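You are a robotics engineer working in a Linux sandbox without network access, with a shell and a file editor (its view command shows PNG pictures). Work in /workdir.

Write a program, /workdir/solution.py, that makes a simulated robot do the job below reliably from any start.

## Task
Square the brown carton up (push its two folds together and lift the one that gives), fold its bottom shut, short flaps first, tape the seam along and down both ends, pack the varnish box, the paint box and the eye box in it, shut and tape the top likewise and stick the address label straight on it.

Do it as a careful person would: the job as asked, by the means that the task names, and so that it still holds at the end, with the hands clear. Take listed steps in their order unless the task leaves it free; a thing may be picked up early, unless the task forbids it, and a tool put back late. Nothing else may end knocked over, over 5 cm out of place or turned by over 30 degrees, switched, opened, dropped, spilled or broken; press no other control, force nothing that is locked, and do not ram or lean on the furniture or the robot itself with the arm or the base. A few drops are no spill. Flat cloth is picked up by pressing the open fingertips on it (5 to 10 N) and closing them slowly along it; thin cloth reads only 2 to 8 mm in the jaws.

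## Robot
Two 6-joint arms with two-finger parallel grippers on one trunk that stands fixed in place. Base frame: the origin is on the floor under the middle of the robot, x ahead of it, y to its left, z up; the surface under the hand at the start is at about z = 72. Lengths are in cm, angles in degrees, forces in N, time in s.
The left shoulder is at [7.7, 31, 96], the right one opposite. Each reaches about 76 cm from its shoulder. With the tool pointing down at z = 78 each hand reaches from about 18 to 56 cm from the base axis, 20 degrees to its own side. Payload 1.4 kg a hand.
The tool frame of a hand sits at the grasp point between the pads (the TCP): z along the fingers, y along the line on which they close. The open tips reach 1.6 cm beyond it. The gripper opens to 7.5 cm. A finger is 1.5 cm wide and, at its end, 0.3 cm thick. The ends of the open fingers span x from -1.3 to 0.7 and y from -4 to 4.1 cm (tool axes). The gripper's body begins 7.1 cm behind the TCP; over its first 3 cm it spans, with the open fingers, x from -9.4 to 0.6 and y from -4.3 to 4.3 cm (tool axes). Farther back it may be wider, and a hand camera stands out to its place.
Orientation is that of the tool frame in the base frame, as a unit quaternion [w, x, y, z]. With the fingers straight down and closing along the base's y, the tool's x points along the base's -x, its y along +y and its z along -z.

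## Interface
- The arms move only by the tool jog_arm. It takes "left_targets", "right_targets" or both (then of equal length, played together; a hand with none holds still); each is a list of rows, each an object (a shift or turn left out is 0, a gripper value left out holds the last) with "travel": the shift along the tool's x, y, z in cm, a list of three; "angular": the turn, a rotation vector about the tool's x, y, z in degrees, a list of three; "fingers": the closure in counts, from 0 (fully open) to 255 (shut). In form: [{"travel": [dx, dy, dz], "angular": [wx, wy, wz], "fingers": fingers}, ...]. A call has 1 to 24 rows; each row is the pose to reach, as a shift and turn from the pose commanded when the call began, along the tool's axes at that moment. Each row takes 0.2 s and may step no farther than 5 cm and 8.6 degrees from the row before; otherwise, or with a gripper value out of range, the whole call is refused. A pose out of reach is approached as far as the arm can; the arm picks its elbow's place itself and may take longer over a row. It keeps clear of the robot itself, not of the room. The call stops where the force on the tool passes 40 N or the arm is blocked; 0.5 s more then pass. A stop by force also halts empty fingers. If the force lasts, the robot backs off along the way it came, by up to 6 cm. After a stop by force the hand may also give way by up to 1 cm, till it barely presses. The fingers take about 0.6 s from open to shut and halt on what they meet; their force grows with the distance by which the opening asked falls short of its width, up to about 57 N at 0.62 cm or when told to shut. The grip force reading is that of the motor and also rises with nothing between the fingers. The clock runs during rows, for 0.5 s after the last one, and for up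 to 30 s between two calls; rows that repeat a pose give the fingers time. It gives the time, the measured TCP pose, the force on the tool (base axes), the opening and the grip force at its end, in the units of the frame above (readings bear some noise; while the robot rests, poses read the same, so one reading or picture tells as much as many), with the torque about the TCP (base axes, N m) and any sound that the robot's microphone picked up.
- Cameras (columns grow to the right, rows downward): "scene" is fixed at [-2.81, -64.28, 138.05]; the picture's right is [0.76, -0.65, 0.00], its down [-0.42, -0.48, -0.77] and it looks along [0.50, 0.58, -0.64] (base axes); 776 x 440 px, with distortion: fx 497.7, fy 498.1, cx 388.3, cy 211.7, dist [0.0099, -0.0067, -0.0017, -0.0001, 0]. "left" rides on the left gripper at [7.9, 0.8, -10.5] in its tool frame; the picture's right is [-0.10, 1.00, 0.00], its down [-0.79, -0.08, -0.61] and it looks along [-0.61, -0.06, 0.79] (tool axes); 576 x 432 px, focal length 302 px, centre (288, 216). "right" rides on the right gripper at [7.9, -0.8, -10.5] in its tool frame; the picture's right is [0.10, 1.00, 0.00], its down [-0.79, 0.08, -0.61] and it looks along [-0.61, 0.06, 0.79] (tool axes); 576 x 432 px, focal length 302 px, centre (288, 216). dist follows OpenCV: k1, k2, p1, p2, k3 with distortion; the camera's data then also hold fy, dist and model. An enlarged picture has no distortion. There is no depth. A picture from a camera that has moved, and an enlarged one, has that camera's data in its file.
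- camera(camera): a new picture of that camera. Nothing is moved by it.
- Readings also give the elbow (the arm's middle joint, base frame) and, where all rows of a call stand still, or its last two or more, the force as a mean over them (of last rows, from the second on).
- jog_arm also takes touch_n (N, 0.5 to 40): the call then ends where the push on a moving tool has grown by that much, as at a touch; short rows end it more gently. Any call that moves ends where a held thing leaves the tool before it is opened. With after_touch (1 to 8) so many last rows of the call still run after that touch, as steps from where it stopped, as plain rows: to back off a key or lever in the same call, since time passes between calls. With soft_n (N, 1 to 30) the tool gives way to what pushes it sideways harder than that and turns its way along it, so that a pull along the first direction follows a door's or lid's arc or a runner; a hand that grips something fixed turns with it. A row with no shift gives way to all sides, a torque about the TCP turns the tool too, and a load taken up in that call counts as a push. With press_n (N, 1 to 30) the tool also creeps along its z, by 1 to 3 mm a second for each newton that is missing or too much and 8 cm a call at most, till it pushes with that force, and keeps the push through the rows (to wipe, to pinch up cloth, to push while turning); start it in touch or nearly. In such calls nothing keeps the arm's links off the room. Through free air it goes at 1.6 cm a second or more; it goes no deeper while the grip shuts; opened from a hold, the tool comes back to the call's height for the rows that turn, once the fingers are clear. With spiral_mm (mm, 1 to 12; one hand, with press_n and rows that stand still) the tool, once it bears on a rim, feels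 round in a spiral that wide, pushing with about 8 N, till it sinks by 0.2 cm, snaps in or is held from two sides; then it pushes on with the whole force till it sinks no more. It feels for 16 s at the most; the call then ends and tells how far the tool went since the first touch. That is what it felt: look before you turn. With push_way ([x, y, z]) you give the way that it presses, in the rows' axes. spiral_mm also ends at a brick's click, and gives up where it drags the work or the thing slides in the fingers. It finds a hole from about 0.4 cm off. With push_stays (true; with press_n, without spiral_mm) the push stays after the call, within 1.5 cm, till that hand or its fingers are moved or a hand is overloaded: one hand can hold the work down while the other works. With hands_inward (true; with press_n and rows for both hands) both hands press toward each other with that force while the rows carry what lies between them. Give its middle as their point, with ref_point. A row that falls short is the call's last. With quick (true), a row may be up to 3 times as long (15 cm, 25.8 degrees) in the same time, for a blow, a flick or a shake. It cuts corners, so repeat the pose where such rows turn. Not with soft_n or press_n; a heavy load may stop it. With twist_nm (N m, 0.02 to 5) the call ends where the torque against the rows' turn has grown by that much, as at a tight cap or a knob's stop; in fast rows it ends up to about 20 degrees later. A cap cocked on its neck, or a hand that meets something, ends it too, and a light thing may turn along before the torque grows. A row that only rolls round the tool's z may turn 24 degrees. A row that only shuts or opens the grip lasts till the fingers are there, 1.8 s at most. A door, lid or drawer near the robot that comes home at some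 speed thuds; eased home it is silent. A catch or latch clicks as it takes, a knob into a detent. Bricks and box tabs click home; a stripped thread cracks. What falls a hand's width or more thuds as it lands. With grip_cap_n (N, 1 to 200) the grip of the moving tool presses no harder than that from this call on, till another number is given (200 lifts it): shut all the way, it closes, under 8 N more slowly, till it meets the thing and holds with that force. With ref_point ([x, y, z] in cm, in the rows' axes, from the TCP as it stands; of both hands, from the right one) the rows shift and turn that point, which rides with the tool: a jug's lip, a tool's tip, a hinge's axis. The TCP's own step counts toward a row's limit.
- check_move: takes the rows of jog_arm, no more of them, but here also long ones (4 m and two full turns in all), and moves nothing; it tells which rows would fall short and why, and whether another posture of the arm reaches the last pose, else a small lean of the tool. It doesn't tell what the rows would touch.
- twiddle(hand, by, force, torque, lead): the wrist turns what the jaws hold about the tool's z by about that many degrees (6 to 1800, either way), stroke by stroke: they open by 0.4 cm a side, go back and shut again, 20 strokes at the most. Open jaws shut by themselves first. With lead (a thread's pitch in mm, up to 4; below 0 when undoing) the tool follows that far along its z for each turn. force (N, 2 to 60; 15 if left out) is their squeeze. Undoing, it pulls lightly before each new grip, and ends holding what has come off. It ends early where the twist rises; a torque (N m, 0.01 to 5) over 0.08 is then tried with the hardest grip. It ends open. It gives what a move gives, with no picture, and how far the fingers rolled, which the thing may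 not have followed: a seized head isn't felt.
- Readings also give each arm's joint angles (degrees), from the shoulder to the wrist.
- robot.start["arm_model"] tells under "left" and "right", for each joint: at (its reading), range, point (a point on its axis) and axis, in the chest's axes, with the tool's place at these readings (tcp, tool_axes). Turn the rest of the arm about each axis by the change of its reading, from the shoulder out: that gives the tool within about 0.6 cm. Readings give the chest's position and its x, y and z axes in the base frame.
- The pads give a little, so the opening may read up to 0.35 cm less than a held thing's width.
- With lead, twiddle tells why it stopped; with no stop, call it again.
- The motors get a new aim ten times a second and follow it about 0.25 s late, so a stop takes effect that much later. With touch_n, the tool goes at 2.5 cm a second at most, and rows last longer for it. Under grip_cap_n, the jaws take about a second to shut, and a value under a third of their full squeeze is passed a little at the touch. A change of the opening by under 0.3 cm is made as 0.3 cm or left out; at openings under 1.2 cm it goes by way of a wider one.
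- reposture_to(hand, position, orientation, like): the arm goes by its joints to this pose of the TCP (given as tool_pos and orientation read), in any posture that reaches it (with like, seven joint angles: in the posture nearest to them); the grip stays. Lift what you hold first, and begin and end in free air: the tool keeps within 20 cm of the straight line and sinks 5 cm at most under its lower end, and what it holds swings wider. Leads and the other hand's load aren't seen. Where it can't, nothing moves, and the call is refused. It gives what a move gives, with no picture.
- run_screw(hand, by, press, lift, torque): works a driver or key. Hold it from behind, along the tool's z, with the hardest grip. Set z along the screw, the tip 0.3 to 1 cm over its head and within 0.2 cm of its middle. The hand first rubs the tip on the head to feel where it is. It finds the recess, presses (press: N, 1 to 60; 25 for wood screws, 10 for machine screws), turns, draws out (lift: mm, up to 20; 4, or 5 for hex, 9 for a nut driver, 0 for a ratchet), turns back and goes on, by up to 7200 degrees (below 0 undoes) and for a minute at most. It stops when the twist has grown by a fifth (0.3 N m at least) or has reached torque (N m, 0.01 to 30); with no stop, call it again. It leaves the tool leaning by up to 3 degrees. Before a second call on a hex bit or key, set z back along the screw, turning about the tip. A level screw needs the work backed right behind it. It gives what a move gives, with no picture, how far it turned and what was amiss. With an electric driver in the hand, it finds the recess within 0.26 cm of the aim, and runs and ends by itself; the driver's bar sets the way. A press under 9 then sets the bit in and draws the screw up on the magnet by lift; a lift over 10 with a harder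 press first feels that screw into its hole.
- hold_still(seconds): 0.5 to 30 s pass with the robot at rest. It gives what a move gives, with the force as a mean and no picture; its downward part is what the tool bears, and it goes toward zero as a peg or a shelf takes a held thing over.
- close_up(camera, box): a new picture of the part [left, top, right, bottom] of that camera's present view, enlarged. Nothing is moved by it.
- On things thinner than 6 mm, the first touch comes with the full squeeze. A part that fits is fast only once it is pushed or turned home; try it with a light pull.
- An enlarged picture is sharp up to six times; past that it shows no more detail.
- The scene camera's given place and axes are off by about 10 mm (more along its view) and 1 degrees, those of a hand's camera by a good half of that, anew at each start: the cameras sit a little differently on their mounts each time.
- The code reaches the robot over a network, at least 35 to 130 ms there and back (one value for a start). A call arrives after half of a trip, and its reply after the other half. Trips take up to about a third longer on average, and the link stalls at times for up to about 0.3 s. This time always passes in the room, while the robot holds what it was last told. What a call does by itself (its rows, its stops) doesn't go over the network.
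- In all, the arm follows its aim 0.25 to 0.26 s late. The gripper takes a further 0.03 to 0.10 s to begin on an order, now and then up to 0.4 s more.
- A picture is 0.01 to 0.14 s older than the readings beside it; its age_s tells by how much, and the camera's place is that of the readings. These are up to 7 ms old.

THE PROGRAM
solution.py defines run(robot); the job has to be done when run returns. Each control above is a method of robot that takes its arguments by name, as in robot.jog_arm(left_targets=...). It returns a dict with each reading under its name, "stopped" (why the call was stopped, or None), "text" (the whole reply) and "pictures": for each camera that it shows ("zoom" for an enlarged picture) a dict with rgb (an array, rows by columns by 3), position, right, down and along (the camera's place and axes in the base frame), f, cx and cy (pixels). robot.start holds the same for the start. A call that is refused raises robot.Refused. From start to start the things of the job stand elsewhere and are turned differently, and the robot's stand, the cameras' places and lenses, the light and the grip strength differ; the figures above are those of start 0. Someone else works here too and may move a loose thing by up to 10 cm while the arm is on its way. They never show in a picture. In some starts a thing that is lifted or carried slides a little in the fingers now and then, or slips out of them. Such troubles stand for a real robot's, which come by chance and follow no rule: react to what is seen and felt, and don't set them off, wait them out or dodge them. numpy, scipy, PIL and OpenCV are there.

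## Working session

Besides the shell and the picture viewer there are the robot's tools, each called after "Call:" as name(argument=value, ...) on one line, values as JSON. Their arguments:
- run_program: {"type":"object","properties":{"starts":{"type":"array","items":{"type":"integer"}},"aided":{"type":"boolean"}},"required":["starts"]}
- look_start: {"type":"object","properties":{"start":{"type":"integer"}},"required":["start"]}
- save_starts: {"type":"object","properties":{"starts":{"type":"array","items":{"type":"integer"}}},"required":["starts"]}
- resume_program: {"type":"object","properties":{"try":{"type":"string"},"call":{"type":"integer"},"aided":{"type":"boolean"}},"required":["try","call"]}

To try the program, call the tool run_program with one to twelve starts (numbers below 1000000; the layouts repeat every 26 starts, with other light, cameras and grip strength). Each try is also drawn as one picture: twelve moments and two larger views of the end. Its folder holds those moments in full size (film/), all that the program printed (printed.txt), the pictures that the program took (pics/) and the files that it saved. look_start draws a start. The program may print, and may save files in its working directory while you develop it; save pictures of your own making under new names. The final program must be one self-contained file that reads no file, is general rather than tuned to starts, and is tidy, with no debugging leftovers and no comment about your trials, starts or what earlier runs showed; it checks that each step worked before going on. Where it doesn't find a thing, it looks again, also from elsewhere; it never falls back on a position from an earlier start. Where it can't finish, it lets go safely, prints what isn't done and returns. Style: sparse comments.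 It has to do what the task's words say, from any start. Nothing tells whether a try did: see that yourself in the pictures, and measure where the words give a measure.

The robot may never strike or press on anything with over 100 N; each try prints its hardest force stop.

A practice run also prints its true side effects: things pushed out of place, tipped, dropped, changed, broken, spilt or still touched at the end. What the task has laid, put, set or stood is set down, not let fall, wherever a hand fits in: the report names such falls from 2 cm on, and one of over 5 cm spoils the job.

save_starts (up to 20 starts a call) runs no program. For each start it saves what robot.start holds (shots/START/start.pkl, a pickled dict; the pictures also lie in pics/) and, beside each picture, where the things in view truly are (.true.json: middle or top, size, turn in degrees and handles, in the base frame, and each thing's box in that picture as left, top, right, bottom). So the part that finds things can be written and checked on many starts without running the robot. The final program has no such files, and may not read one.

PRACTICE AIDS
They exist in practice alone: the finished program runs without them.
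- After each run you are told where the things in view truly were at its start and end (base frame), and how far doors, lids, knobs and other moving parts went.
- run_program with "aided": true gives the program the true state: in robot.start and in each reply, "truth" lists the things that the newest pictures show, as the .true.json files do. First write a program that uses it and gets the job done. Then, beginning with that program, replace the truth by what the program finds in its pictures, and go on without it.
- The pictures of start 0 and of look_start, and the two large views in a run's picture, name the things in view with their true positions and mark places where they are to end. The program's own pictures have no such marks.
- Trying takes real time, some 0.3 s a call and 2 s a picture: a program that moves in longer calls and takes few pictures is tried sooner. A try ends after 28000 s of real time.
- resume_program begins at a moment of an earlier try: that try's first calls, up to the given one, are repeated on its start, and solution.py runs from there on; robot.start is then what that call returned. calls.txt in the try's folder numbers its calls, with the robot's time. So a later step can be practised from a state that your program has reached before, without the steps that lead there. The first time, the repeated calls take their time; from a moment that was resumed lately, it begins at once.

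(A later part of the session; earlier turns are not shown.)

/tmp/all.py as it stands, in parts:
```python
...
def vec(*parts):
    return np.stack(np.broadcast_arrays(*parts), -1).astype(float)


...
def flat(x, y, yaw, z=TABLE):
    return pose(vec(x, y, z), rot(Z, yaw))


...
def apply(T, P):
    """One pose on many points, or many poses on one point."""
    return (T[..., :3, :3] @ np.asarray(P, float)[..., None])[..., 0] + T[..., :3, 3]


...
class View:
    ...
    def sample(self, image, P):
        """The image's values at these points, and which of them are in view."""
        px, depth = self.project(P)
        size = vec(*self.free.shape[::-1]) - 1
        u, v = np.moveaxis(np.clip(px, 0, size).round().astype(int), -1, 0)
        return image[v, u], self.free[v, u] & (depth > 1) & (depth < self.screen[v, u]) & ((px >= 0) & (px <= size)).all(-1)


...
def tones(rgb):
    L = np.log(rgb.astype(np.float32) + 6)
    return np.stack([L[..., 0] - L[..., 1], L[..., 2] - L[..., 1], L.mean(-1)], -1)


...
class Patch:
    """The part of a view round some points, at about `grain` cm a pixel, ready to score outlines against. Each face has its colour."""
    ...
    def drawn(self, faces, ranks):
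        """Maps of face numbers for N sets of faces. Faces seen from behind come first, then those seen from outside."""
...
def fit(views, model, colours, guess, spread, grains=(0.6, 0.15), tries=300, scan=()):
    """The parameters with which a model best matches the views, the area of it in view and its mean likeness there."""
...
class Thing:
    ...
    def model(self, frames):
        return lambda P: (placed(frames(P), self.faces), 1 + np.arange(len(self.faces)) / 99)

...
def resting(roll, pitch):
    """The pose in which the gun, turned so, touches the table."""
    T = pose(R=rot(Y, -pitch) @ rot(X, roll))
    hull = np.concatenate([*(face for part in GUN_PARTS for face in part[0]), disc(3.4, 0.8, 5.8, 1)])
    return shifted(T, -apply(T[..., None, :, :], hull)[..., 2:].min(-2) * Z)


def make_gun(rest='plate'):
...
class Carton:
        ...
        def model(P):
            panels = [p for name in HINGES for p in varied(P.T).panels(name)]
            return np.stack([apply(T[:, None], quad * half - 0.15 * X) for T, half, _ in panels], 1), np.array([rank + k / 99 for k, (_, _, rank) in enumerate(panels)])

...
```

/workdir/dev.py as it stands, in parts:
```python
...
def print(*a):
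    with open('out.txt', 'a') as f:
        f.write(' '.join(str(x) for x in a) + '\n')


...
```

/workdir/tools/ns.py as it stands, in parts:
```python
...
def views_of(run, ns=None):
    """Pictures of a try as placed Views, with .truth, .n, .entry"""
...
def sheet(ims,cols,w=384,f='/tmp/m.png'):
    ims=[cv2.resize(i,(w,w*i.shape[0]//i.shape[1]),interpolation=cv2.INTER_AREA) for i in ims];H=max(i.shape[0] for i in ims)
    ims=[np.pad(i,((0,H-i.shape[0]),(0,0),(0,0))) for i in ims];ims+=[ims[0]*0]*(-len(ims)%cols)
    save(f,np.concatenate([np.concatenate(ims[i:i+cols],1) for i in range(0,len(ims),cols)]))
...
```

View /tmp/m.png

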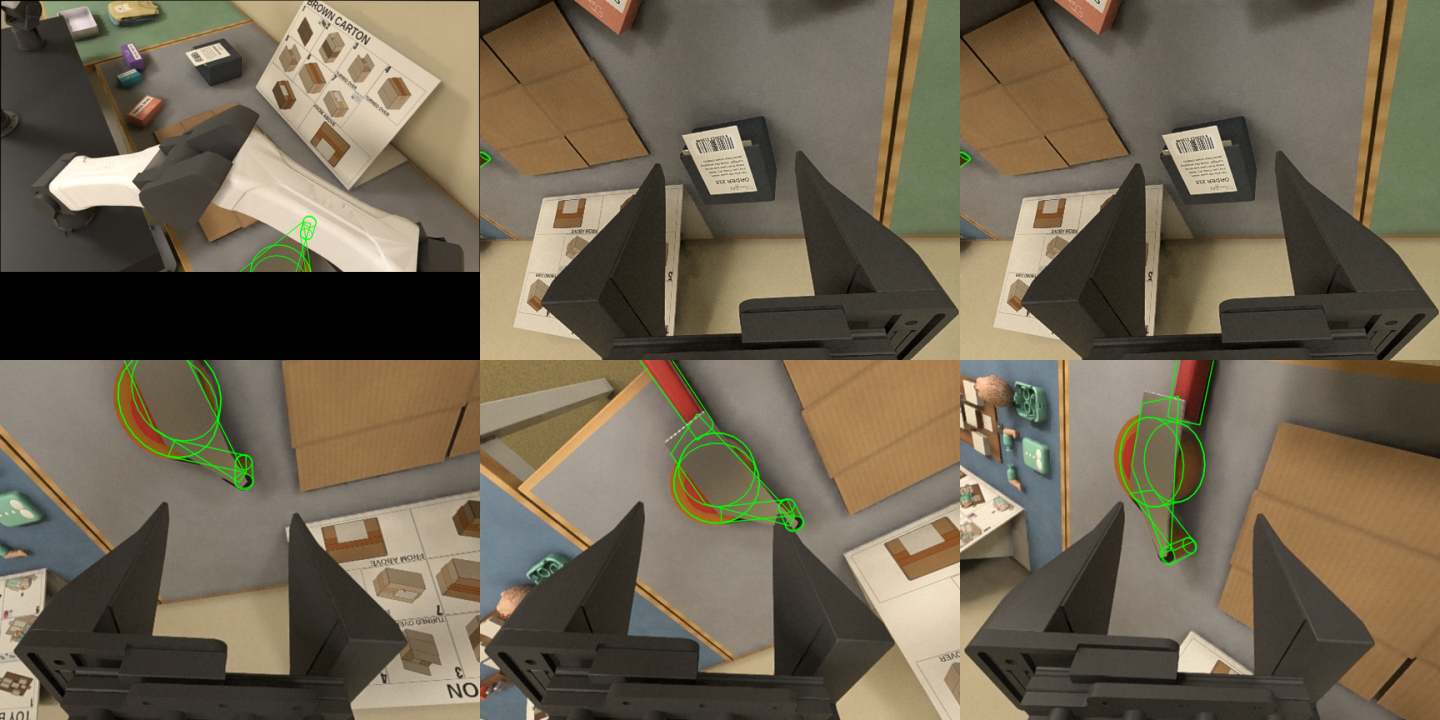

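```bash
cd /workdir && cat > /tmp/ov5.py <<'E'
from ns import *
ims=[]
V=views_of('101_start186',range(128,138))[-3:];t=make_gun('back');last=flat(31.17,-52.27,0.6)
P,area,like=fit(V,t.model(lambda P:last@flat(*P.T,0)),t.colours,(0,0,0),(1.5,1.5,8));print(P,area,like)
at=last@flat(*P,0)
for v in V[:2]:
    F=t.model(lambda P:at[None])(None);p=Patch(v,F[0].reshape(-1,3),t.colours,0.1);ids=next(p.drawn(*F))
    o=sum(od*cv2.LUT(ids,own) for od,own in p.odds);ims.append(cv2.resize(np.uint8(np.repeat((o*127+128)[...,None],3,2)),(384,288)))
    tone,ok=v.sample(tones(v.rgb)-v.grey,apply(at@resting(180,0),vec((-2,1,4,7),(0,0,0,-2),0)));print(tone)
ims+=[cv2.imread(f'runs/096_start232/pics/{f}.png')[:,:,::-1] for f in '1010_left 1020_right 1036_left 1046_right 1062_left 1072_right 1120_right'.split()]
sheet(ims,3,480)
E
PYTHONPATH=tools:$PYTHONPATH python3 /tmp/ov5.py
```

```text
[-0.06 -0.38 -0.77] 459.30376779714743 0.21631467134836188
[[ 0.03 -0.11 -0.29]
 [ 0.05 -0.12 -0.32]
 [ 0.05 -0.18 -0.23]
 [ 0.04 -0.18 -0.1 ]]
[[ 0.03 -0.11 -0.14]
 [ 0.05 -0.14 -0.21]
 [ 0.06 -0.17 -0.21]
 [ 0.07 -0.16 -0.15]]
```

View /tmp/m.png

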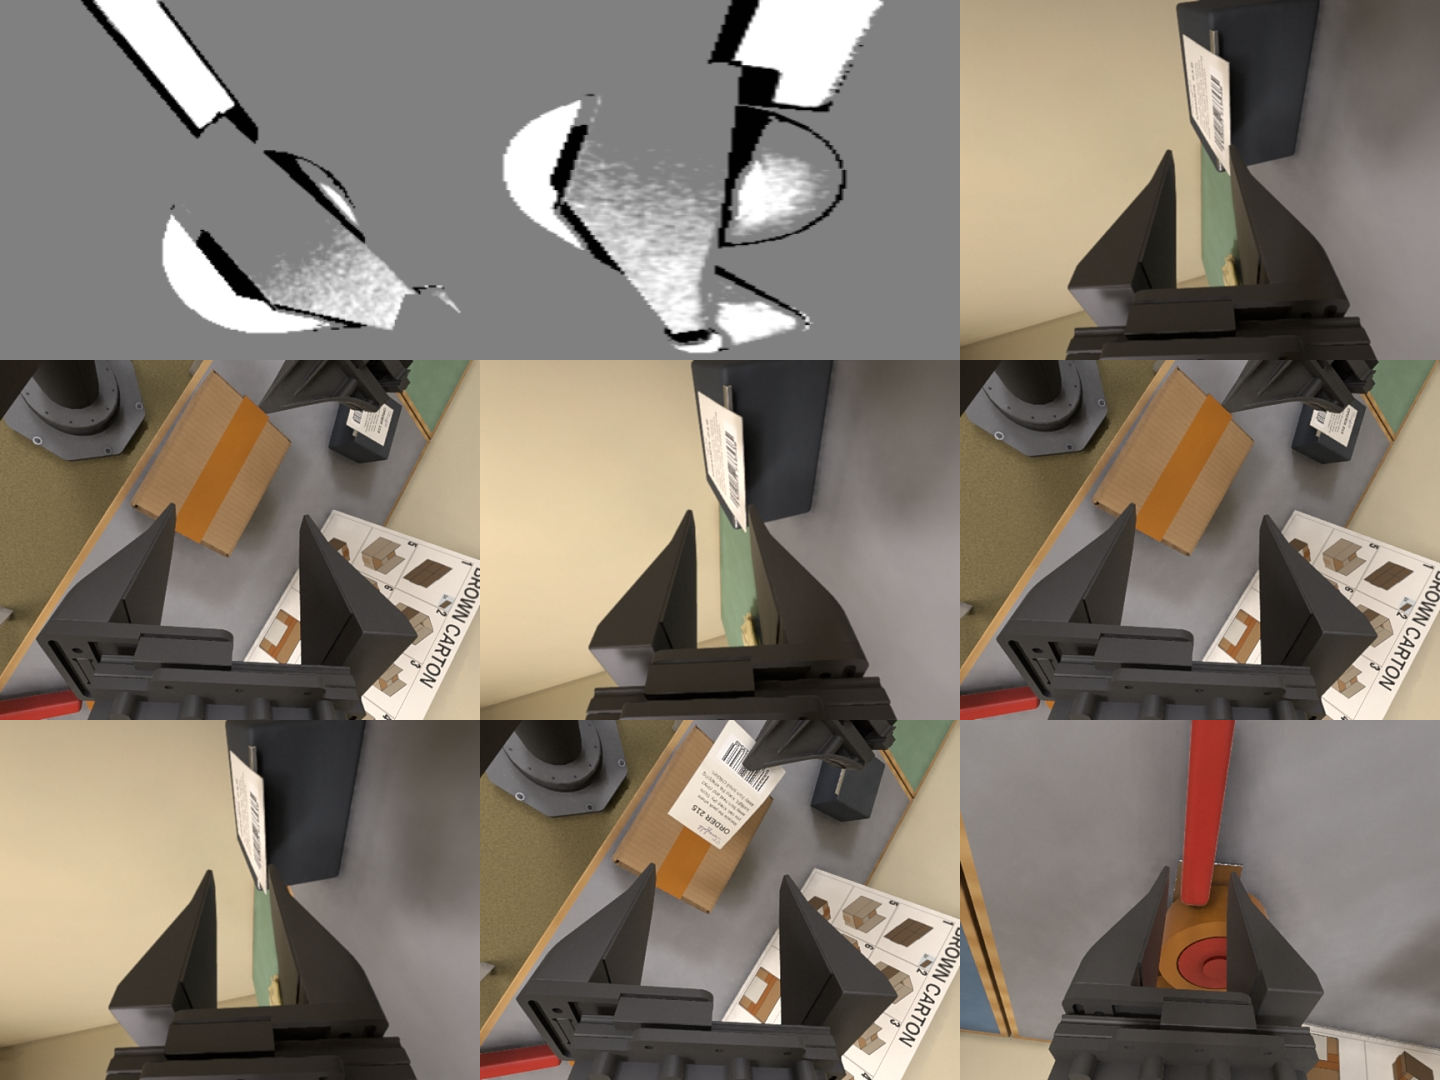

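```bash
cd /workdir && wc -l src/*.py && cat src/g_move.py
```

```text
   188 src/a_kin.py
   145 src/b_plan.py
   167 src/c_rig.py
   156 src/d_sight.py
   388 src/e_fit.py
   156 src/f_world.py
   262 src/g_move.py
   241 src/h_fold.py
   198 src/i_tape.py
    80 src/j_pack.py
   137 src/k_label.py
    66 src/l_job.py
  2184 total


# ----------------------------------------------------------- moving things

END = vec(-0.3, 0, 1.6)
GENTLE = 0.4  # cm a row, where something hard may be met


def side_grips(tilt, way, place):
    """Grips across a thing's y, the camera toward its +x or -x and raised by the tilt."""
    return pose(place, axes(vec(way * sin(tilt), 0, -cos(tilt)), vec(way, 0, 0)))


def handle_grips(tilt, way, along):
    return side_grips(tilt, way, vec(along, -1.7, 2.5))


def tip_grips(hand, pitch, lean, roll):
    """Orientations in which the edge of the closed fingertips lies flat on an end wall."""
    return rot(Y, pitch - 90) @ rot(X, -SIDE[hand] * lean) @ DOWN @ rot(Z, roll)


TURN = 82  # the hands' share of a quarter turn; the table does the rest


def turn_keys(hand, pitch=24):
    """A hand's poses at the ends of the quarter turns, for each first pitch."""
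    return np.stack([tip_at(vec(0, y * SIDE[hand], z), tip_grips(hand, pitch + more, 41, 0), END)
                     for z, more in ((7.85, 0), (12.6, TURN), (11.6, 0), (6.3, TURN)) for y in (11, 14.5)], -3)


class Mover(World):
    def go(self, hand, T, gap=None, pace=1.0):
        """Travel, while the other hand is idle."""
        if clearance(hand, inverse(hand, T)[0], 7.5, self.other(hand), load=self.arms[hand].load) < 5:
            self.park(OTHER[hand])
        self.travel(hand, T, self.obstacles(), gap, pace)

    def still_there(self, hand, thing):
        """Check a thing's place from where the hand is. True if it lies about as expected."""
        expected, shape, views = thing.at, thing.high, [self.picture(hand), self.picture('scene')]
        if not thing.track(views) and not thing.find(views, self.ruled_out(thing)):
            self.search(thing)
            if (thing.high != shape).any():
                raise Halt(f'the {thing.name} has fallen over')
            return False
        d, a = apart(expected, thing.at)
        return d < 2 and a < 12

    def awkward(self, hand, thing, frames, grips, grip_cost=0.0, but=()):
        """For each of these frames of a thing, the cost of taking it there by the easiest grip."""
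        q, cost = strain(hand, shifted((frames[:, None] @ grips)[:, :, None], vec(0, 0, (0, 7))))
        near = cost < OUT_OF_REACH
        if near.any():
            cost[near] += crowding(clearance(hand, q[near], thing.opening, self.obstacles(thing, *but)).min(1), 2.5)
        return (cost + grip_cost).min(1)

    def pick(self, hand, thing, grips, cost, onward):
        """Lift a thing by the best of the grips, each of which has poses to reach later on. Gives its number."""
        arm, opening = self.arms[hand], thing.opening
        for _ in range(5):
            poses = (thing.at @ grips)[:, None]
            paths = np.concatenate([shifted(poses @ pose(-5 * Z), 2.5 * Z), poses, shifted(poses, 6 * Z), onward], 1)
            i = self.choose(hand, paths, cost, opening, self.clutter(thing), self.carton.blocks() if self.carton else ())
            cost = cost + 2 * (np.abs(grips[:, 2, 2] - grips[i, 2, 2]) < 0.002)
            arm.empty()
            self.go(hand, paths[i, 0], opening)
            if not self.still_there(hand, thing):
                continue
            T = thing.at @ grips[i]
            self.line({hand: shifted(T @ pose(-2 * Z), 2.3 * Z)})
            self.line({hand: T}, step=GENTLE, rest=1)
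            if arm.tip[2] < apply(T, TIP)[2] + 1:
                self.grip(hand, 0, 6, grip_cap_n=thing.squeeze)
                if abs(arm.gap - thing.width) < 0.7:
                    arm.take(thing, grips[i])
                    thing.at, thing.taken_from, thing.home = None, thing.at, thing.at if thing.home is None else thing.home
                    self.line({hand: shifted(T, 6 * Z)}, step=1.2)
                    return i
                self.grip(hand, opening)
            self.line({hand: shifted(T, 6 * Z)})
        thing.at, thing.taken_from = None, thing.at
        raise Halt(f'the {thing.name} cannot be picked up')

    def release(self, hand, goal, rise=6.0):
        """Lower the held thing the last bit, let go and rise. A hand that has a finger under it draws back instead."""
        arm = self.arms[hand]
        thing, T = arm.held, goal @ arm.grip
        self.line({hand: T}, step=GENTLE)
        self.line({hand: T}, {hand: -(arm.weight + 2) * Z}, rest=2)
        T = shifted(T, max(arm.at[2, 3] - T[2, 3] - 0.3, 0) * Z)
        thing.at, under = flat(*goal[:2, 3], heading(goal[:3, 0]), goal[2, 3]), abs(T[2, 1]) > 0.6
        arm.empty()
        self.line({hand: T}, gaps={hand: thing.opening if under else thing.width + 1.4}, rest=2)
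        if under:
            T = T @ pose(-5 * Z)
            self.line({hand: T}, step=0.8)
        self.line({hand: shifted(T, rise * Z)}, step=1.5)

    def put(self, hand, goal):
        self.go(hand, shifted(goal @ self.arms[hand].grip, 5 * Z), pace=0.7)
        self.release(hand, goal)

    def draw_out(self, hand, thing, grips, grip_cost):
        """Slide a thing that lies too far away, or too close to something, to where it can be taken."""
        moves = vec(*grid(np.arange(-10, 11, 2), np.arange(-10, 11, 2), [0]))
        for _ in range(2):
            ends = shifted(thing.at, moves)
            gaps = np.array([thing.gaps(shifted(thing.at, t * moves), self.obstacles(thing)) for t in (0, 0.3, 0.65, 1)])
            cost = self.awkward(hand, thing, ends, grips, grip_cost) + norm(moves) / 3 + 30 * np.maximum(np.minimum(gaps[0], 1.5) - gaps.min(0), 0)
            spare = self.awkward(hand, thing, shifted(ends, 3 * unit((thing.at[:3, 3] - SHOULDER[hand]) * (1, 1, 0))), grips, grip_cost)
            cost += (norm(moves) > 0) * (5 + 2 * thing.weight + 5 * np.maximum(self.edge + 5 - ends[:, 0, 3], 0) + spare / 20)
            if not moves[cost.argmin()].any():
                return
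            thing.home = thing.at if thing.home is None else thing.home
            self.slide(thing, ends[cost.argmin()], {hand: thing.top}, 3.5 + thing.weight)

    def shift(self, hand, thing, grips, cost, goals, goal_cost):
        """Move a thing to the best of the goals."""
        self.draw_out(hand, thing, grips, cost)
        gaps = thing.gaps(goals, self.obstacles(thing))
        goal_cost = goal_cost + np.maximum(4.5 - gaps, 0) ** 2 + OUT_OF_REACH * (gaps < 1)
        i, j = grid(np.arange(len(grips)), np.argsort(goal_cost)[:500])
        onward = (goals[j] @ grips[i])[:, None]
        k = self.pick(hand, thing, grips[i], cost[i] + goal_cost[j], np.concatenate([shifted(onward, 5 * Z), onward], 1))
        self.put(hand, goals[j[k]])

    def lift_off(self, hand):
        """Raise the fingertips from the card. If they have caught in it, they are twisted free."""
        arm = self.arms[hand]
        spot, R = apply(arm.aim, END), arm.aim[:3, :3]
        for twist in (0, 30, -30, 55, -55):
            on = tip_at(spot, R @ rot(Z, twist), END)
            if inverse(hand, np.array([on, shifted(on, 5 * Z)]))[1].min() > 0:
                self.line({hand: on}, {hand: -3 * Z}, rest=2 * bool(twist))
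                self.line({hand: shifted(on, 5 * Z)}, step=1.2, rest=2)
                if arm.tip[2] > spot[2] + 3.2:
                    return
        raise Halt(f'the {hand} fingers are caught in the card')

    def slide(self, thing, goal, spots, press=4.0):
        """Slide a thing over the table under the fingertips. Each hand presses on one of its spots, the earlier the better."""
        frames, Rs, paths, avoid = np.array([thing.at, goal]), leanings(np.arange(0, 41, 10)), {}, self.obstacles(thing)
        for h, points in spots.items():
            i, j = grid(np.arange(len(Rs)), np.arange(len(points)))
            down = frames @ tip_at(points[j], Rs[i], END)[:, None]
            options = np.concatenate([shifted(down[:, :1], 5 * Z), down, shifted(down[:, 1:], 5 * Z)], 1)
            paths[h] = options[self.choose(h, options, norm(Rs[i, :, 2] - unit(vec(0.3, -0.3 * SIDE[h], -1))) * 5 + np.abs(Rs[i, 1, 0]) + j, 0, avoid)]
            self.arms[h].point, avoid = END, avoid + swept(h, paths[h][1:3])
        at = lambda k: {h: path[k] for h, path in paths.items()}
        self.bring(at(0), dict.fromkeys(paths, 0))
        self.line(at(1), dict.fromkeys(paths, -press * Z), step=GENTLE, rest=1)
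        pull = {h: -press * Z + press / 2 * unit(apply(p[2], END) - apply(p[1], END) - 0.1 * Z) for h, p in paths.items()}
        for _ in range(3):
            self.line(at(2), pull, step=1, rest=1)
            pull = {h: pull[h] + 2 * (apply(paths[h][2], END) - self.arms[h].tip) * (1, 1, 0) for h in paths}
        self.line(at(2), dict.fromkeys(paths, -2 * Z))
        self.line(at(3), step=1.5)
        thing.at = goal

    def box_places(self):
        goals = flat(*grid(np.arange(self.edge + 5, 60, 2), np.arange(-4, self.side + 7, 2), np.arange(0, 360, 30)))
        return goals, np.maximum(goals[:, 1, 3] + 4 - self.side, 0) / 4

    def shift_box(self, box, goals, goal_cost):
        tilt, way, along = grid(np.arange(-40, 31, 10), (-1, 1), np.linspace(-1, 1, 3) * (box.high[0] - 2))
        self.shift('left', box, side_grips(tilt, way, vec(along, 0, box.grip_height)), (tilt / 25) ** 2 + (along / 1.5) ** 2, goals, goal_cost)

    def clear(self, zone, *but):
        """Set the boxes that lie in the zone aside. Gives how many were moved."""
        for moved in range(6):
            blocking = [b for b in self.boxes if b.at is not None and b not in but and b.gaps(b.at[None], zone)[0] < 0]
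            if not blocking:
                return moved
            box = max(blocking, key=lambda b: b.gaps(b.at[None], self.obstacles(b))[0])
            goals, cost = self.box_places()
            d, a = apart(goals, box.at)
            self.shift_box(box, goals, cost + (d / 15) ** 2 + (a / 120) ** 2 + OUT_OF_REACH * (box.gaps(goals, zone) < 1.5))
        raise Halt('the boxes stay in the way')

    def shift_gun(self, goals, goal_cost):
        tilt, way, along = grid(np.arange(-30, 31, 10), (-1, 1), (-9, -7))
        usable = (way > 0) | (tilt < 5)
        self.shift('right', self.gun, handle_grips(tilt, way, along)[usable], ((tilt / 30) ** 2 + (along / 7) ** 2)[usable], goals, goal_cost)

    def turn_gun(self, rest):
        """Give the gun most of a quarter turn about its length, onto this side."""
        gun, (roll, pitch) = self.gun, GUN_RESTS[rest]
        now = GUN_RESTS[gun.rest]
        tilt, way, along = grid(np.arange(-30, 31, 10), (-1, 1), (-7.5, -6))
        grips = pose(vec(along, -1.7, 2.85), rot(X, -now[0])) @ side_grips(tilt, way, -0.2 * Z)
        balls = beads(finger_rods(gun.opening) + BODY_RODS)
        usable = distance(apply(grips[:, None], balls[:, :3]), balls[:, 3], [block(*b) for b in GUN_BOUNDS[1:]]) > 0.3
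        grips, cost = resting(*now) @ grips[usable], ((tilt / 30) ** 2)[usable]
        x, y, yaw, short = grid(np.arange(self.edge + 12, 58, 4), np.arange(-60, -39, 4), np.arange(0, 360, 15), (3, 9) if pitch else (14, 24))
        goals = flat(x, y, yaw) @ resting(roll - np.sign(wrap(roll - now[0])) * short, pitch) @ inv(resting(*now))
        room = make_gun().gaps(flat(x, y, yaw), self.ruled_out(gun))
        reach = strain('right', (goals[:, None] @ grips)[:, :, None] @ pose(vec(0, 0, (0, -5))))[1].min(1)
        self.shift('right', gun, grips, cost, goals, reach + np.maximum(5 - room, 0) ** 2 + short / 8 + (norm(vec(x - 44, y + 52)) / 10) ** 2)
        if not self.examine(gun):
            self.search(gun)

    def right_gun(self):
        """Lay a gun that has fallen on its back or its edge on its plate again."""
        for _ in range(6):
            if self.gun.rest == 'plate':
                return
            self.turn_gun('roll' if self.gun.rest == 'back' else 'plate')
        raise Halt('the tape gun does not stay on its plate')

    def ready_gun(self, zone=()):
        """Lay the gun out of the zone, where it can be taken with the grip for taping, if it does not lie so."""
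        self.right_gun()
        gun = self.gun
        strained = lambda frames, zone: self.awkward('right', gun, frames, handle_grips(vec(20, 25), 1, -7)) + 9 * np.maximum(2 - gun.gaps(frames, zone), 0)
        for turn in range(3):
            if strained(gun.at[None], () if turn else zone)[0] < 5:
                return
            goals = flat(*grid(np.arange(self.edge + 12, 56, 2), np.arange(-62, -43, 2), np.arange(0, 91, 6)))
            d, a = apart(goals, gun.at)
            stretch = norm((apply(goals, vec(-7, -1.7, 0)) - SHOULDER['right'])[:, :2])
            self.shift_gun(goals, (d / 12) ** 2 + (a / 40) ** 2 + (np.maximum(stretch - 42, 0) / 2) ** 2 + 4 * strained(goals, zone))

    def station(self, x, y, yaw, cost, depth, keys, load=()):
        """The cheapest of these places where the carton, so deep, has room and the hands reach the key poses."""
        frames, fixed = flat(x, y, yaw), self.clutter(self.flat, *self.boxes)
        gaps = Thing('space', (-depth / 2, -11, 0), (depth / 2, 11, 8)).gaps(frames, fixed)
        cost = cost + np.maximum(5.5 - gaps, 0) ** 2 + OUT_OF_REACH * (gaps < 1)
        i = best_path({h: frames[:, None] @ poses for h, poses in keys.items()}, cost, 0, fixed, load=load, margin=1.5)[0]
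        return dict(x=x[i], y=y[i], yaw=yaw[i])

    def carry(self, goal, bias=0.0):
        """Move the carton between two fingertips. Between lying and standing, its near side is turned up. A bias skews it to the left."""
        start = self.carton
        turn = TURN * (start.lying != goal.lying)
        t = np.linspace(0, 1, 2 + int(max(turn / 2.5, abs(goal.yaw - start.yaw) / 3, norm(vec(goal.x - start.x, goal.y - start.y)) / 1.5)))
        outline = apply(inv(start.middle), start.outline)
        tilts = spin(Y, turn * t - 90 * start.lying)
        heights = 1.15 + turn / 60 - apply(tilts[:, None], outline)[..., 2].min(1)
        frames = flat(*np.linspace((start.x, start.y, start.yaw), (goal.x, goal.y, goal.yaw), len(t)).T, TABLE + heights) @ tilts
        frames = np.concatenate([[start.middle], frames, [pose(goal.middle[:3, 3] - 0.2 * Z, frames[-1, :3, :3])]])
        balance = (start.lower - start.near) / 90 if turn else 1.8
        points = {h: apply(inv(start.middle) @ start.hinge(h), vec(-0.4, -bias, balance - 4.7)) for h in HANDS}
        grips = {}
        for h in HANDS:
            pitch, lean, roll = grid(np.arange(0, 120, 2), np.arange(29 if min(start.left, start.right) < 45 else 17, 56, 6), (0, 180))
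            local = tip_at(points[h], start.middle[:3, :3].T @ start.at[:3, :3] @ tip_grips(h, pitch, lean, roll), END)[:, None]
            keys = frames[np.linspace(0, len(frames) - 1, 6).astype(int)]
            paths = np.concatenate([keys @ local, keys[[0, -1]] @ shifted(local, 3.5 * SIDE[h] * Y)], 1)
            self.arms[h].point = END
            grips[h] = local[self.choose(h, paths, ((lean - 41) / 6) ** 2, 0, self.clutter(), margin=1.5), 0]
        at = lambda M, out=0.0: {h: M @ shifted(grips[h], out * SIDE[h] * Y) for h in HANDS}
        squeeze = lambda M, lift: {h: 7 * M[:3, :3] @ unit(points[OTHER[h]] - points[h]) + lift * Z for h in HANDS}
        self.bring(at(frames[0], 3.5), dict(left=0, right=0))
        self.glance()
        self.line(at(frames[0]), step=1)
        self.line(at(frames[0]), squeeze(frames[0], 0), rest=1)
        if self.follow({h: [(at(M)[h], squeeze(M, 0.6)[h]) for M in frames[1:-1]] for h in HANDS}):
            self.line(at(frames[-1]), squeeze(frames[-1], -0.8), step=0.8, rest=2)
        self.line(at(frames[-1]), rest=1)
        self.line(at(frames[-1], 3.5), step=1.2)
        self.carton = goal
```

```bash
cd /workdir && cat src/i_tape.py
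```

```text
# ------------------------------------------------------------------ taping

ROLLER = vec(14.1, -5, 2.9)
LEG = 6.0  # how far down an end wall the roller goes
STEADYING = 11  # N; a fingertip that presses much harder digs into the card


def upright(y, z, slope):
    """The gun in the frame of the carton's rim: its roller's middle at (y, z), its handle rising ahead at the slope."""
    return tip_at(vec(0, y, z), axes(-X, vec(0, -cos(slope), -sin(slope))), ROLLER)


STROKE = np.array([upright(*p) for p in ((-14.5, 1, 95), (-14.5, -LEG, 95), (-2, 1.5, 95), (3, 1.5, 77), (7, 1.5, 62), (9.2, 1.5, 60), (12.8, 1.2, 44),
                                         (12.2, -LEG, 44), (12.4, -LEG, 64), (17, 3, 64))])
USUAL_GRIP = handle_grips(25, 1, -7)


class Taper(Folder):
    def stroke_grips(self):
        tilt, along = grid(np.arange(15, 31, 2.5), np.arange(-9, -5.9))
        return handle_grips(tilt, 1, along), ((tilt - 24) / 8) ** 2 + ((along + 6.5) / 2) ** 2

    def sense_grip(self):
        """See along the seam how the gun has turned and slid in the fingers."""
        arm, gun = self.right, self.gun
        self.go('left', self.gaze('left', apply(arm.at @ inv(arm.grip), (7, -2, 2.9)), self.obstacles() + self.other('left'), 25, 36, self.carton.yaw + 90), 7.5)
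        arm.load = []
        frames = lambda P: arm.at @ pose(vec(P[:, 0], 0, P[:, 1]), rot(Y, P[:, 2])) @ inv(arm.grip)
        views = [self.picture(c) for c in ('left', 'scene')]
        found = gun.match(views, frames, (0, 0, 0), (0.6, 0.6, 5), 0.4)
        arm.take(gun, inv(gun.at) @ arm.at if found else arm.grip)
        arm.point, gun.at = apply(inv(arm.grip), ROLLER), None
        self.glance(views)

    def hold_shut(self):
        """Press both long flaps down with the left fingers, which close along the flaps' arcs so as not to drag the carton."""
        arm, rim = self.left, self.carton.rim
        lean, way, roll = grid(np.arange(20, 61, 5), np.arange(-10, 11, 10), (90, 270))
        Rs = rot(Z, way) @ rot(X, -lean) @ DOWN @ rot(Z, roll)
        paths = np.stack([rim @ tip_at(vec(0, 6.5, z), Rs) for z in (9, 4.5, 0.4)], 1)
        i = self.choose('left', paths, ((lean - 45) / 10) ** 2 + (way / 8) ** 2, 7.5, self.clutter(), self.carton.blocks(()))
        arm.point = TIP
        self.go('left', paths[i, 0], 7.5)
        c = self.carton.fitted([self.picture(k) for k in ('left', 'scene')], dict(x=0.5, y=0.5, yaw=2, near=5, far=5))[0]
        at = lambda z: {'left': c.rim @ tip_at(vec(np.interp(z, (3, 5.5), (0, 3.5 * (sin(c.near) - sin(c.far)))), 6.5, z), Rs[i])}
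        height = lambda: apply(inv(rim), arm.tip)[2]
        self.line(at(6.5), step=0.8, rest=1)
        for z in np.arange(6, 0.4, -0.5):
            self.line(at(z), gaps={'left': np.interp(height(), (3.4, 4.5, 5.8), (3.2, 4.7, 7.5))}, grip_cap_n=200)
            if arm.gap < 3.5:
                break
        self.line(at(0.4), {'left': -8 * Z}, step=0.6)
        self.line(at(0.4), {'left': -15 * Z}, rest=1)
        seen = c.closed.fitted([self.picture(k) for k in ('left', 'scene')], dict(x=1.5, y=1.5, yaw=4))[0]
        if not -0.6 < height() < 0.9 or norm(vec(*apart(seen.at, c.at)) / (1.8, 7)) > 1:
            self.line(at(0.4))
            self.line(at(9), step=1.2)
            raise Halt('a long flap has stayed up')
        self.carton = seen

    def plan_steadying(self):
        """Poses above and on the far flap, beside the tape's lane."""
        Rs = leanings(np.arange(16, 73, 8), 20, 30)
        i, y = grid(np.arange(len(Rs)), (-5, -2, 1, 4, 7))
        paths = np.stack([tip_at(apply(self.carton.rim, vec(5.6, y, z)), Rs[i], END) for z in (5.3, 0.3)], 1)
        heel = (FLANK @ np.swapaxes(Rs, 1, 2))[..., 2].min(1)
        cost = (3 * np.maximum(1 - heel, 0)) ** 2 + 2 * Rs[:, 2, 2] + 2 + (9 * np.maximum(np.abs(Rs[:, 2, 1]) - 0.55, 0)) ** 2
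        arm, stroke = self.right, self.carton.rim @ STROKE[2:] @ self.right.grip
        avoid = swept('right', stroke, arm.gap, arm.load) + [(T, half, radius + 4) for T, half, radius in swept('right', stroke[3:], arm.gap)]
        return paths[self.choose('left', paths, cost[i] + (y / 6) ** 2, 0, self.clutter() + avoid, self.carton.blocks(), 1.5)]

    def stroke(self):
        """Roll the tape up the right end, along the seam and down the left end, and cut it there."""
        arm, rim = self.right, self.carton.rim
        Q, trim = rim[:3, :3], np.zeros(3)

        def roll(y, z, slope, along=0.0, up=0.0, free=(1, 1, 1), step=0.6, rest=0):
            if not self.line({'right': shifted(rim @ upright(y, z, slope) @ arm.grip, Q @ trim)}, {'right': Q @ vec(0, along, up)}, step, 4, rest):
                raise Halt('the tape gun was stopped')
            miss = vec(0, y, z) - apply(inv(rim), arm.tip)
            trim[:] = np.clip(trim + 0.7 * vec(*free) * miss, -4, 4)
            G['mem'].setdefault('roll', []).append((y, z, *miss, *trim))  # dev
            return miss

        on_wall, on_top = (1, 0, 1), (1, 1, 0)
        above, down = self.plan_steadying()
        roll(-14.5, -LEG, 95, step=1.5)
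        roll(-13.2, -LEG, 95, rest=1)
        roll(-12.2, -LEG, 95, 5.5, free=on_wall, rest=1)
        for z in (-LEG, -3.3, -0.8):
            roll(-12.2, z, 95, 5.5, 0.5, on_wall)
        roll(-12.2, 0, 95, 1, free=X)
        for z in (2.4, 3.2, 4):
            roll(-11.8, z, 95, 0.5, free=on_wall)
            if roll(-9.6, z, 95, 0.5, free=on_wall)[1] < 0.3:
                break
        for y in (-9.2, -7, -4.5, -2):
            if max(roll(y, 1.5, 95, 0.8, -8, on_top)[1:]) > 1.9:
                raise Halt('the roller does not run along the top')
        self.line({'left': shifted(self.left.aim, Q @ vec(0, 2, 3))}, step=1.2)
        self.left.point = END
        self.travel('left', above, self.obstacles(), 0)
        self.line({'left': down}, {'left': -STEADYING * Z}, step=GENTLE)
        for y, slope in ((0.5, 86), (3, 77), (5.2, 68), (7, 62), (8.3, 60), (9.2, 60)):
            roll(y, 1.5, slope, 0.8, -8, on_top)
        roll(9.2, 1.5, 60, 0, -1, on_top)
        for depth in (-1.2, -2.3, -3.2):
            roll(10.5, 2, 44)
            for out in (0, 1.2, 2.4, 3.6):
                roll(12.8 + out, 1.2, 44)
                if roll(12.6 + out, depth, 44, free=on_top, rest=1)[2] > -1.3:
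                    break
            else:
                raise Halt('the roller does not get over the end')
            before = trim.copy()
            self.line({'left': down}, {'left': Q @ vec(0, 3, -STEADYING)})
            if all(roll(12.2 + out, z, 44, -push, -0.5 * (z < depth), on_wall)[1] < 3 for z, push in ((depth, 2.5), (depth, 5.5), (-3.7, 5.5), (-LEG, 5.5))):
                break
            trim[:] = before
            self.line({'left': down}, {'left': -STEADYING * Z})
        else:
            raise Halt('the roller does not stay on the end')
        roll(12.4 + out, -LEG + 0.5, 64, -4, free=on_wall)
        self.line({'left': down}, {'left': -STEADYING * Z})
        roll(16 + out, -LEG + 1, 64)
        roll(17 + out, 3, 64, step=1.5)
        self.lift_off('left')

    def lay_tape(self):
        self.ready_gun()
        grips, cost = self.stroke_grips()
        self.park('left')
        self.pick('right', self.gun, grips, cost, self.carton.rim @ STROKE @ grips[:, None])
        self.travel('right', self.carton.rim @ STROKE[0] @ self.right.grip, self.obstacles(), pace=0.6)
        self.sense_grip()
        self.hold_shut()
        self.stroke()
        self.park('left')
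        self.put('right', self.gun.taken_from)

    def bare_spots(self):
        """The spots along the seam and down both ends that show no tape."""
        views = []
        for h in HANDS:
            self.park(OTHER[h])
            self.go(h, self.gaze(h, apply(self.carton.rim, 8 * SIDE[h] * Y), self.obstacles(), 45, 28, self.carton.yaw + 90 * SIDE[h]), 7.5)
            views.append(self.picture(h))
        return LANE[self.carton.tape_shown(views) < TAPED]

    def move_to(self, place, zone=()):
        """Bring the carton to one of its places, and clear the way for that."""
        if norm(vec(*apart(self.carton.at, flat(**place))) / (3, 7)) > 1:
            self.clear([block(blend(self.carton.at, flat(**place), t), (20, 34, 20)) for t in (0, 0.5, 1)] + list(zone))
            self.carry(replace(self.carton, **place))
            self.look(*HINGES)

    def tape(self):
        rim = inv(self.carton.at) @ self.carton.rim
        keys, load = rim @ STROKE @ USUAL_GRIP, carried(GUN_RODS, USUAL_GRIP)
        x, y, yaw = grid(np.arange(max(38.0, self.edge + 10), 51), np.arange(-24.0, -9), np.arange(35.0, 51, 2))
        off_seam = apply(inv(flat(x, y, yaw)), SHOULDER['left'])[:, 0]
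        cost = ((x - 46) / 3) ** 2 + ((y + 19) / 4) ** 2 + ((yaw - 43) / 6) ** 2 + np.maximum(3.5 - off_seam, 0) ** 2
        place = self.station(x, y, yaw, cost, 16, dict(right=keys), load)
        print('  tape place', *place.values())  # dev
        self.move_to(place, swept('right', flat(**place) @ keys, 2, load))
        self.lay_tape()

    def seal(self):
        """Shut and tape the upper flaps, again if any of the seam shows bare."""
        self.sealed = False
        for turn in range(4):
            if self.carton != self.carton.closed:
                self.shut(self.fold_place)
            else:
                self.move_to(self.fold_place)
                if len(self.bare_spots()) == 0:
                    break
            if turn < 3:
                self.tape()
                self.look(*HINGES)
        else:
            if self.carton != self.carton.closed:
                raise Halt('the tape does not hold the flaps')
            print('The tape may not cover the whole seam.')
        self.sealed = True

    def return_gun(self):
        home = self.gun.home
        for _ in range(3):
            self.right_gun()
            if home is None or norm(vec(*apart(self.gun.at, home)) / (2.5, 12)) < 1:
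                return
            dx, dy, turn = grid((-1, 0, 1), (-1, 0, 1), (-6, 0, 6))
            self.shift_gun(home @ flat(dx, dy, turn, 0), norm(vec(dx, dy, turn / 6)))
            self.still_there('right', self.gun)
        raise Halt('the tape gun is not back in its place')
```

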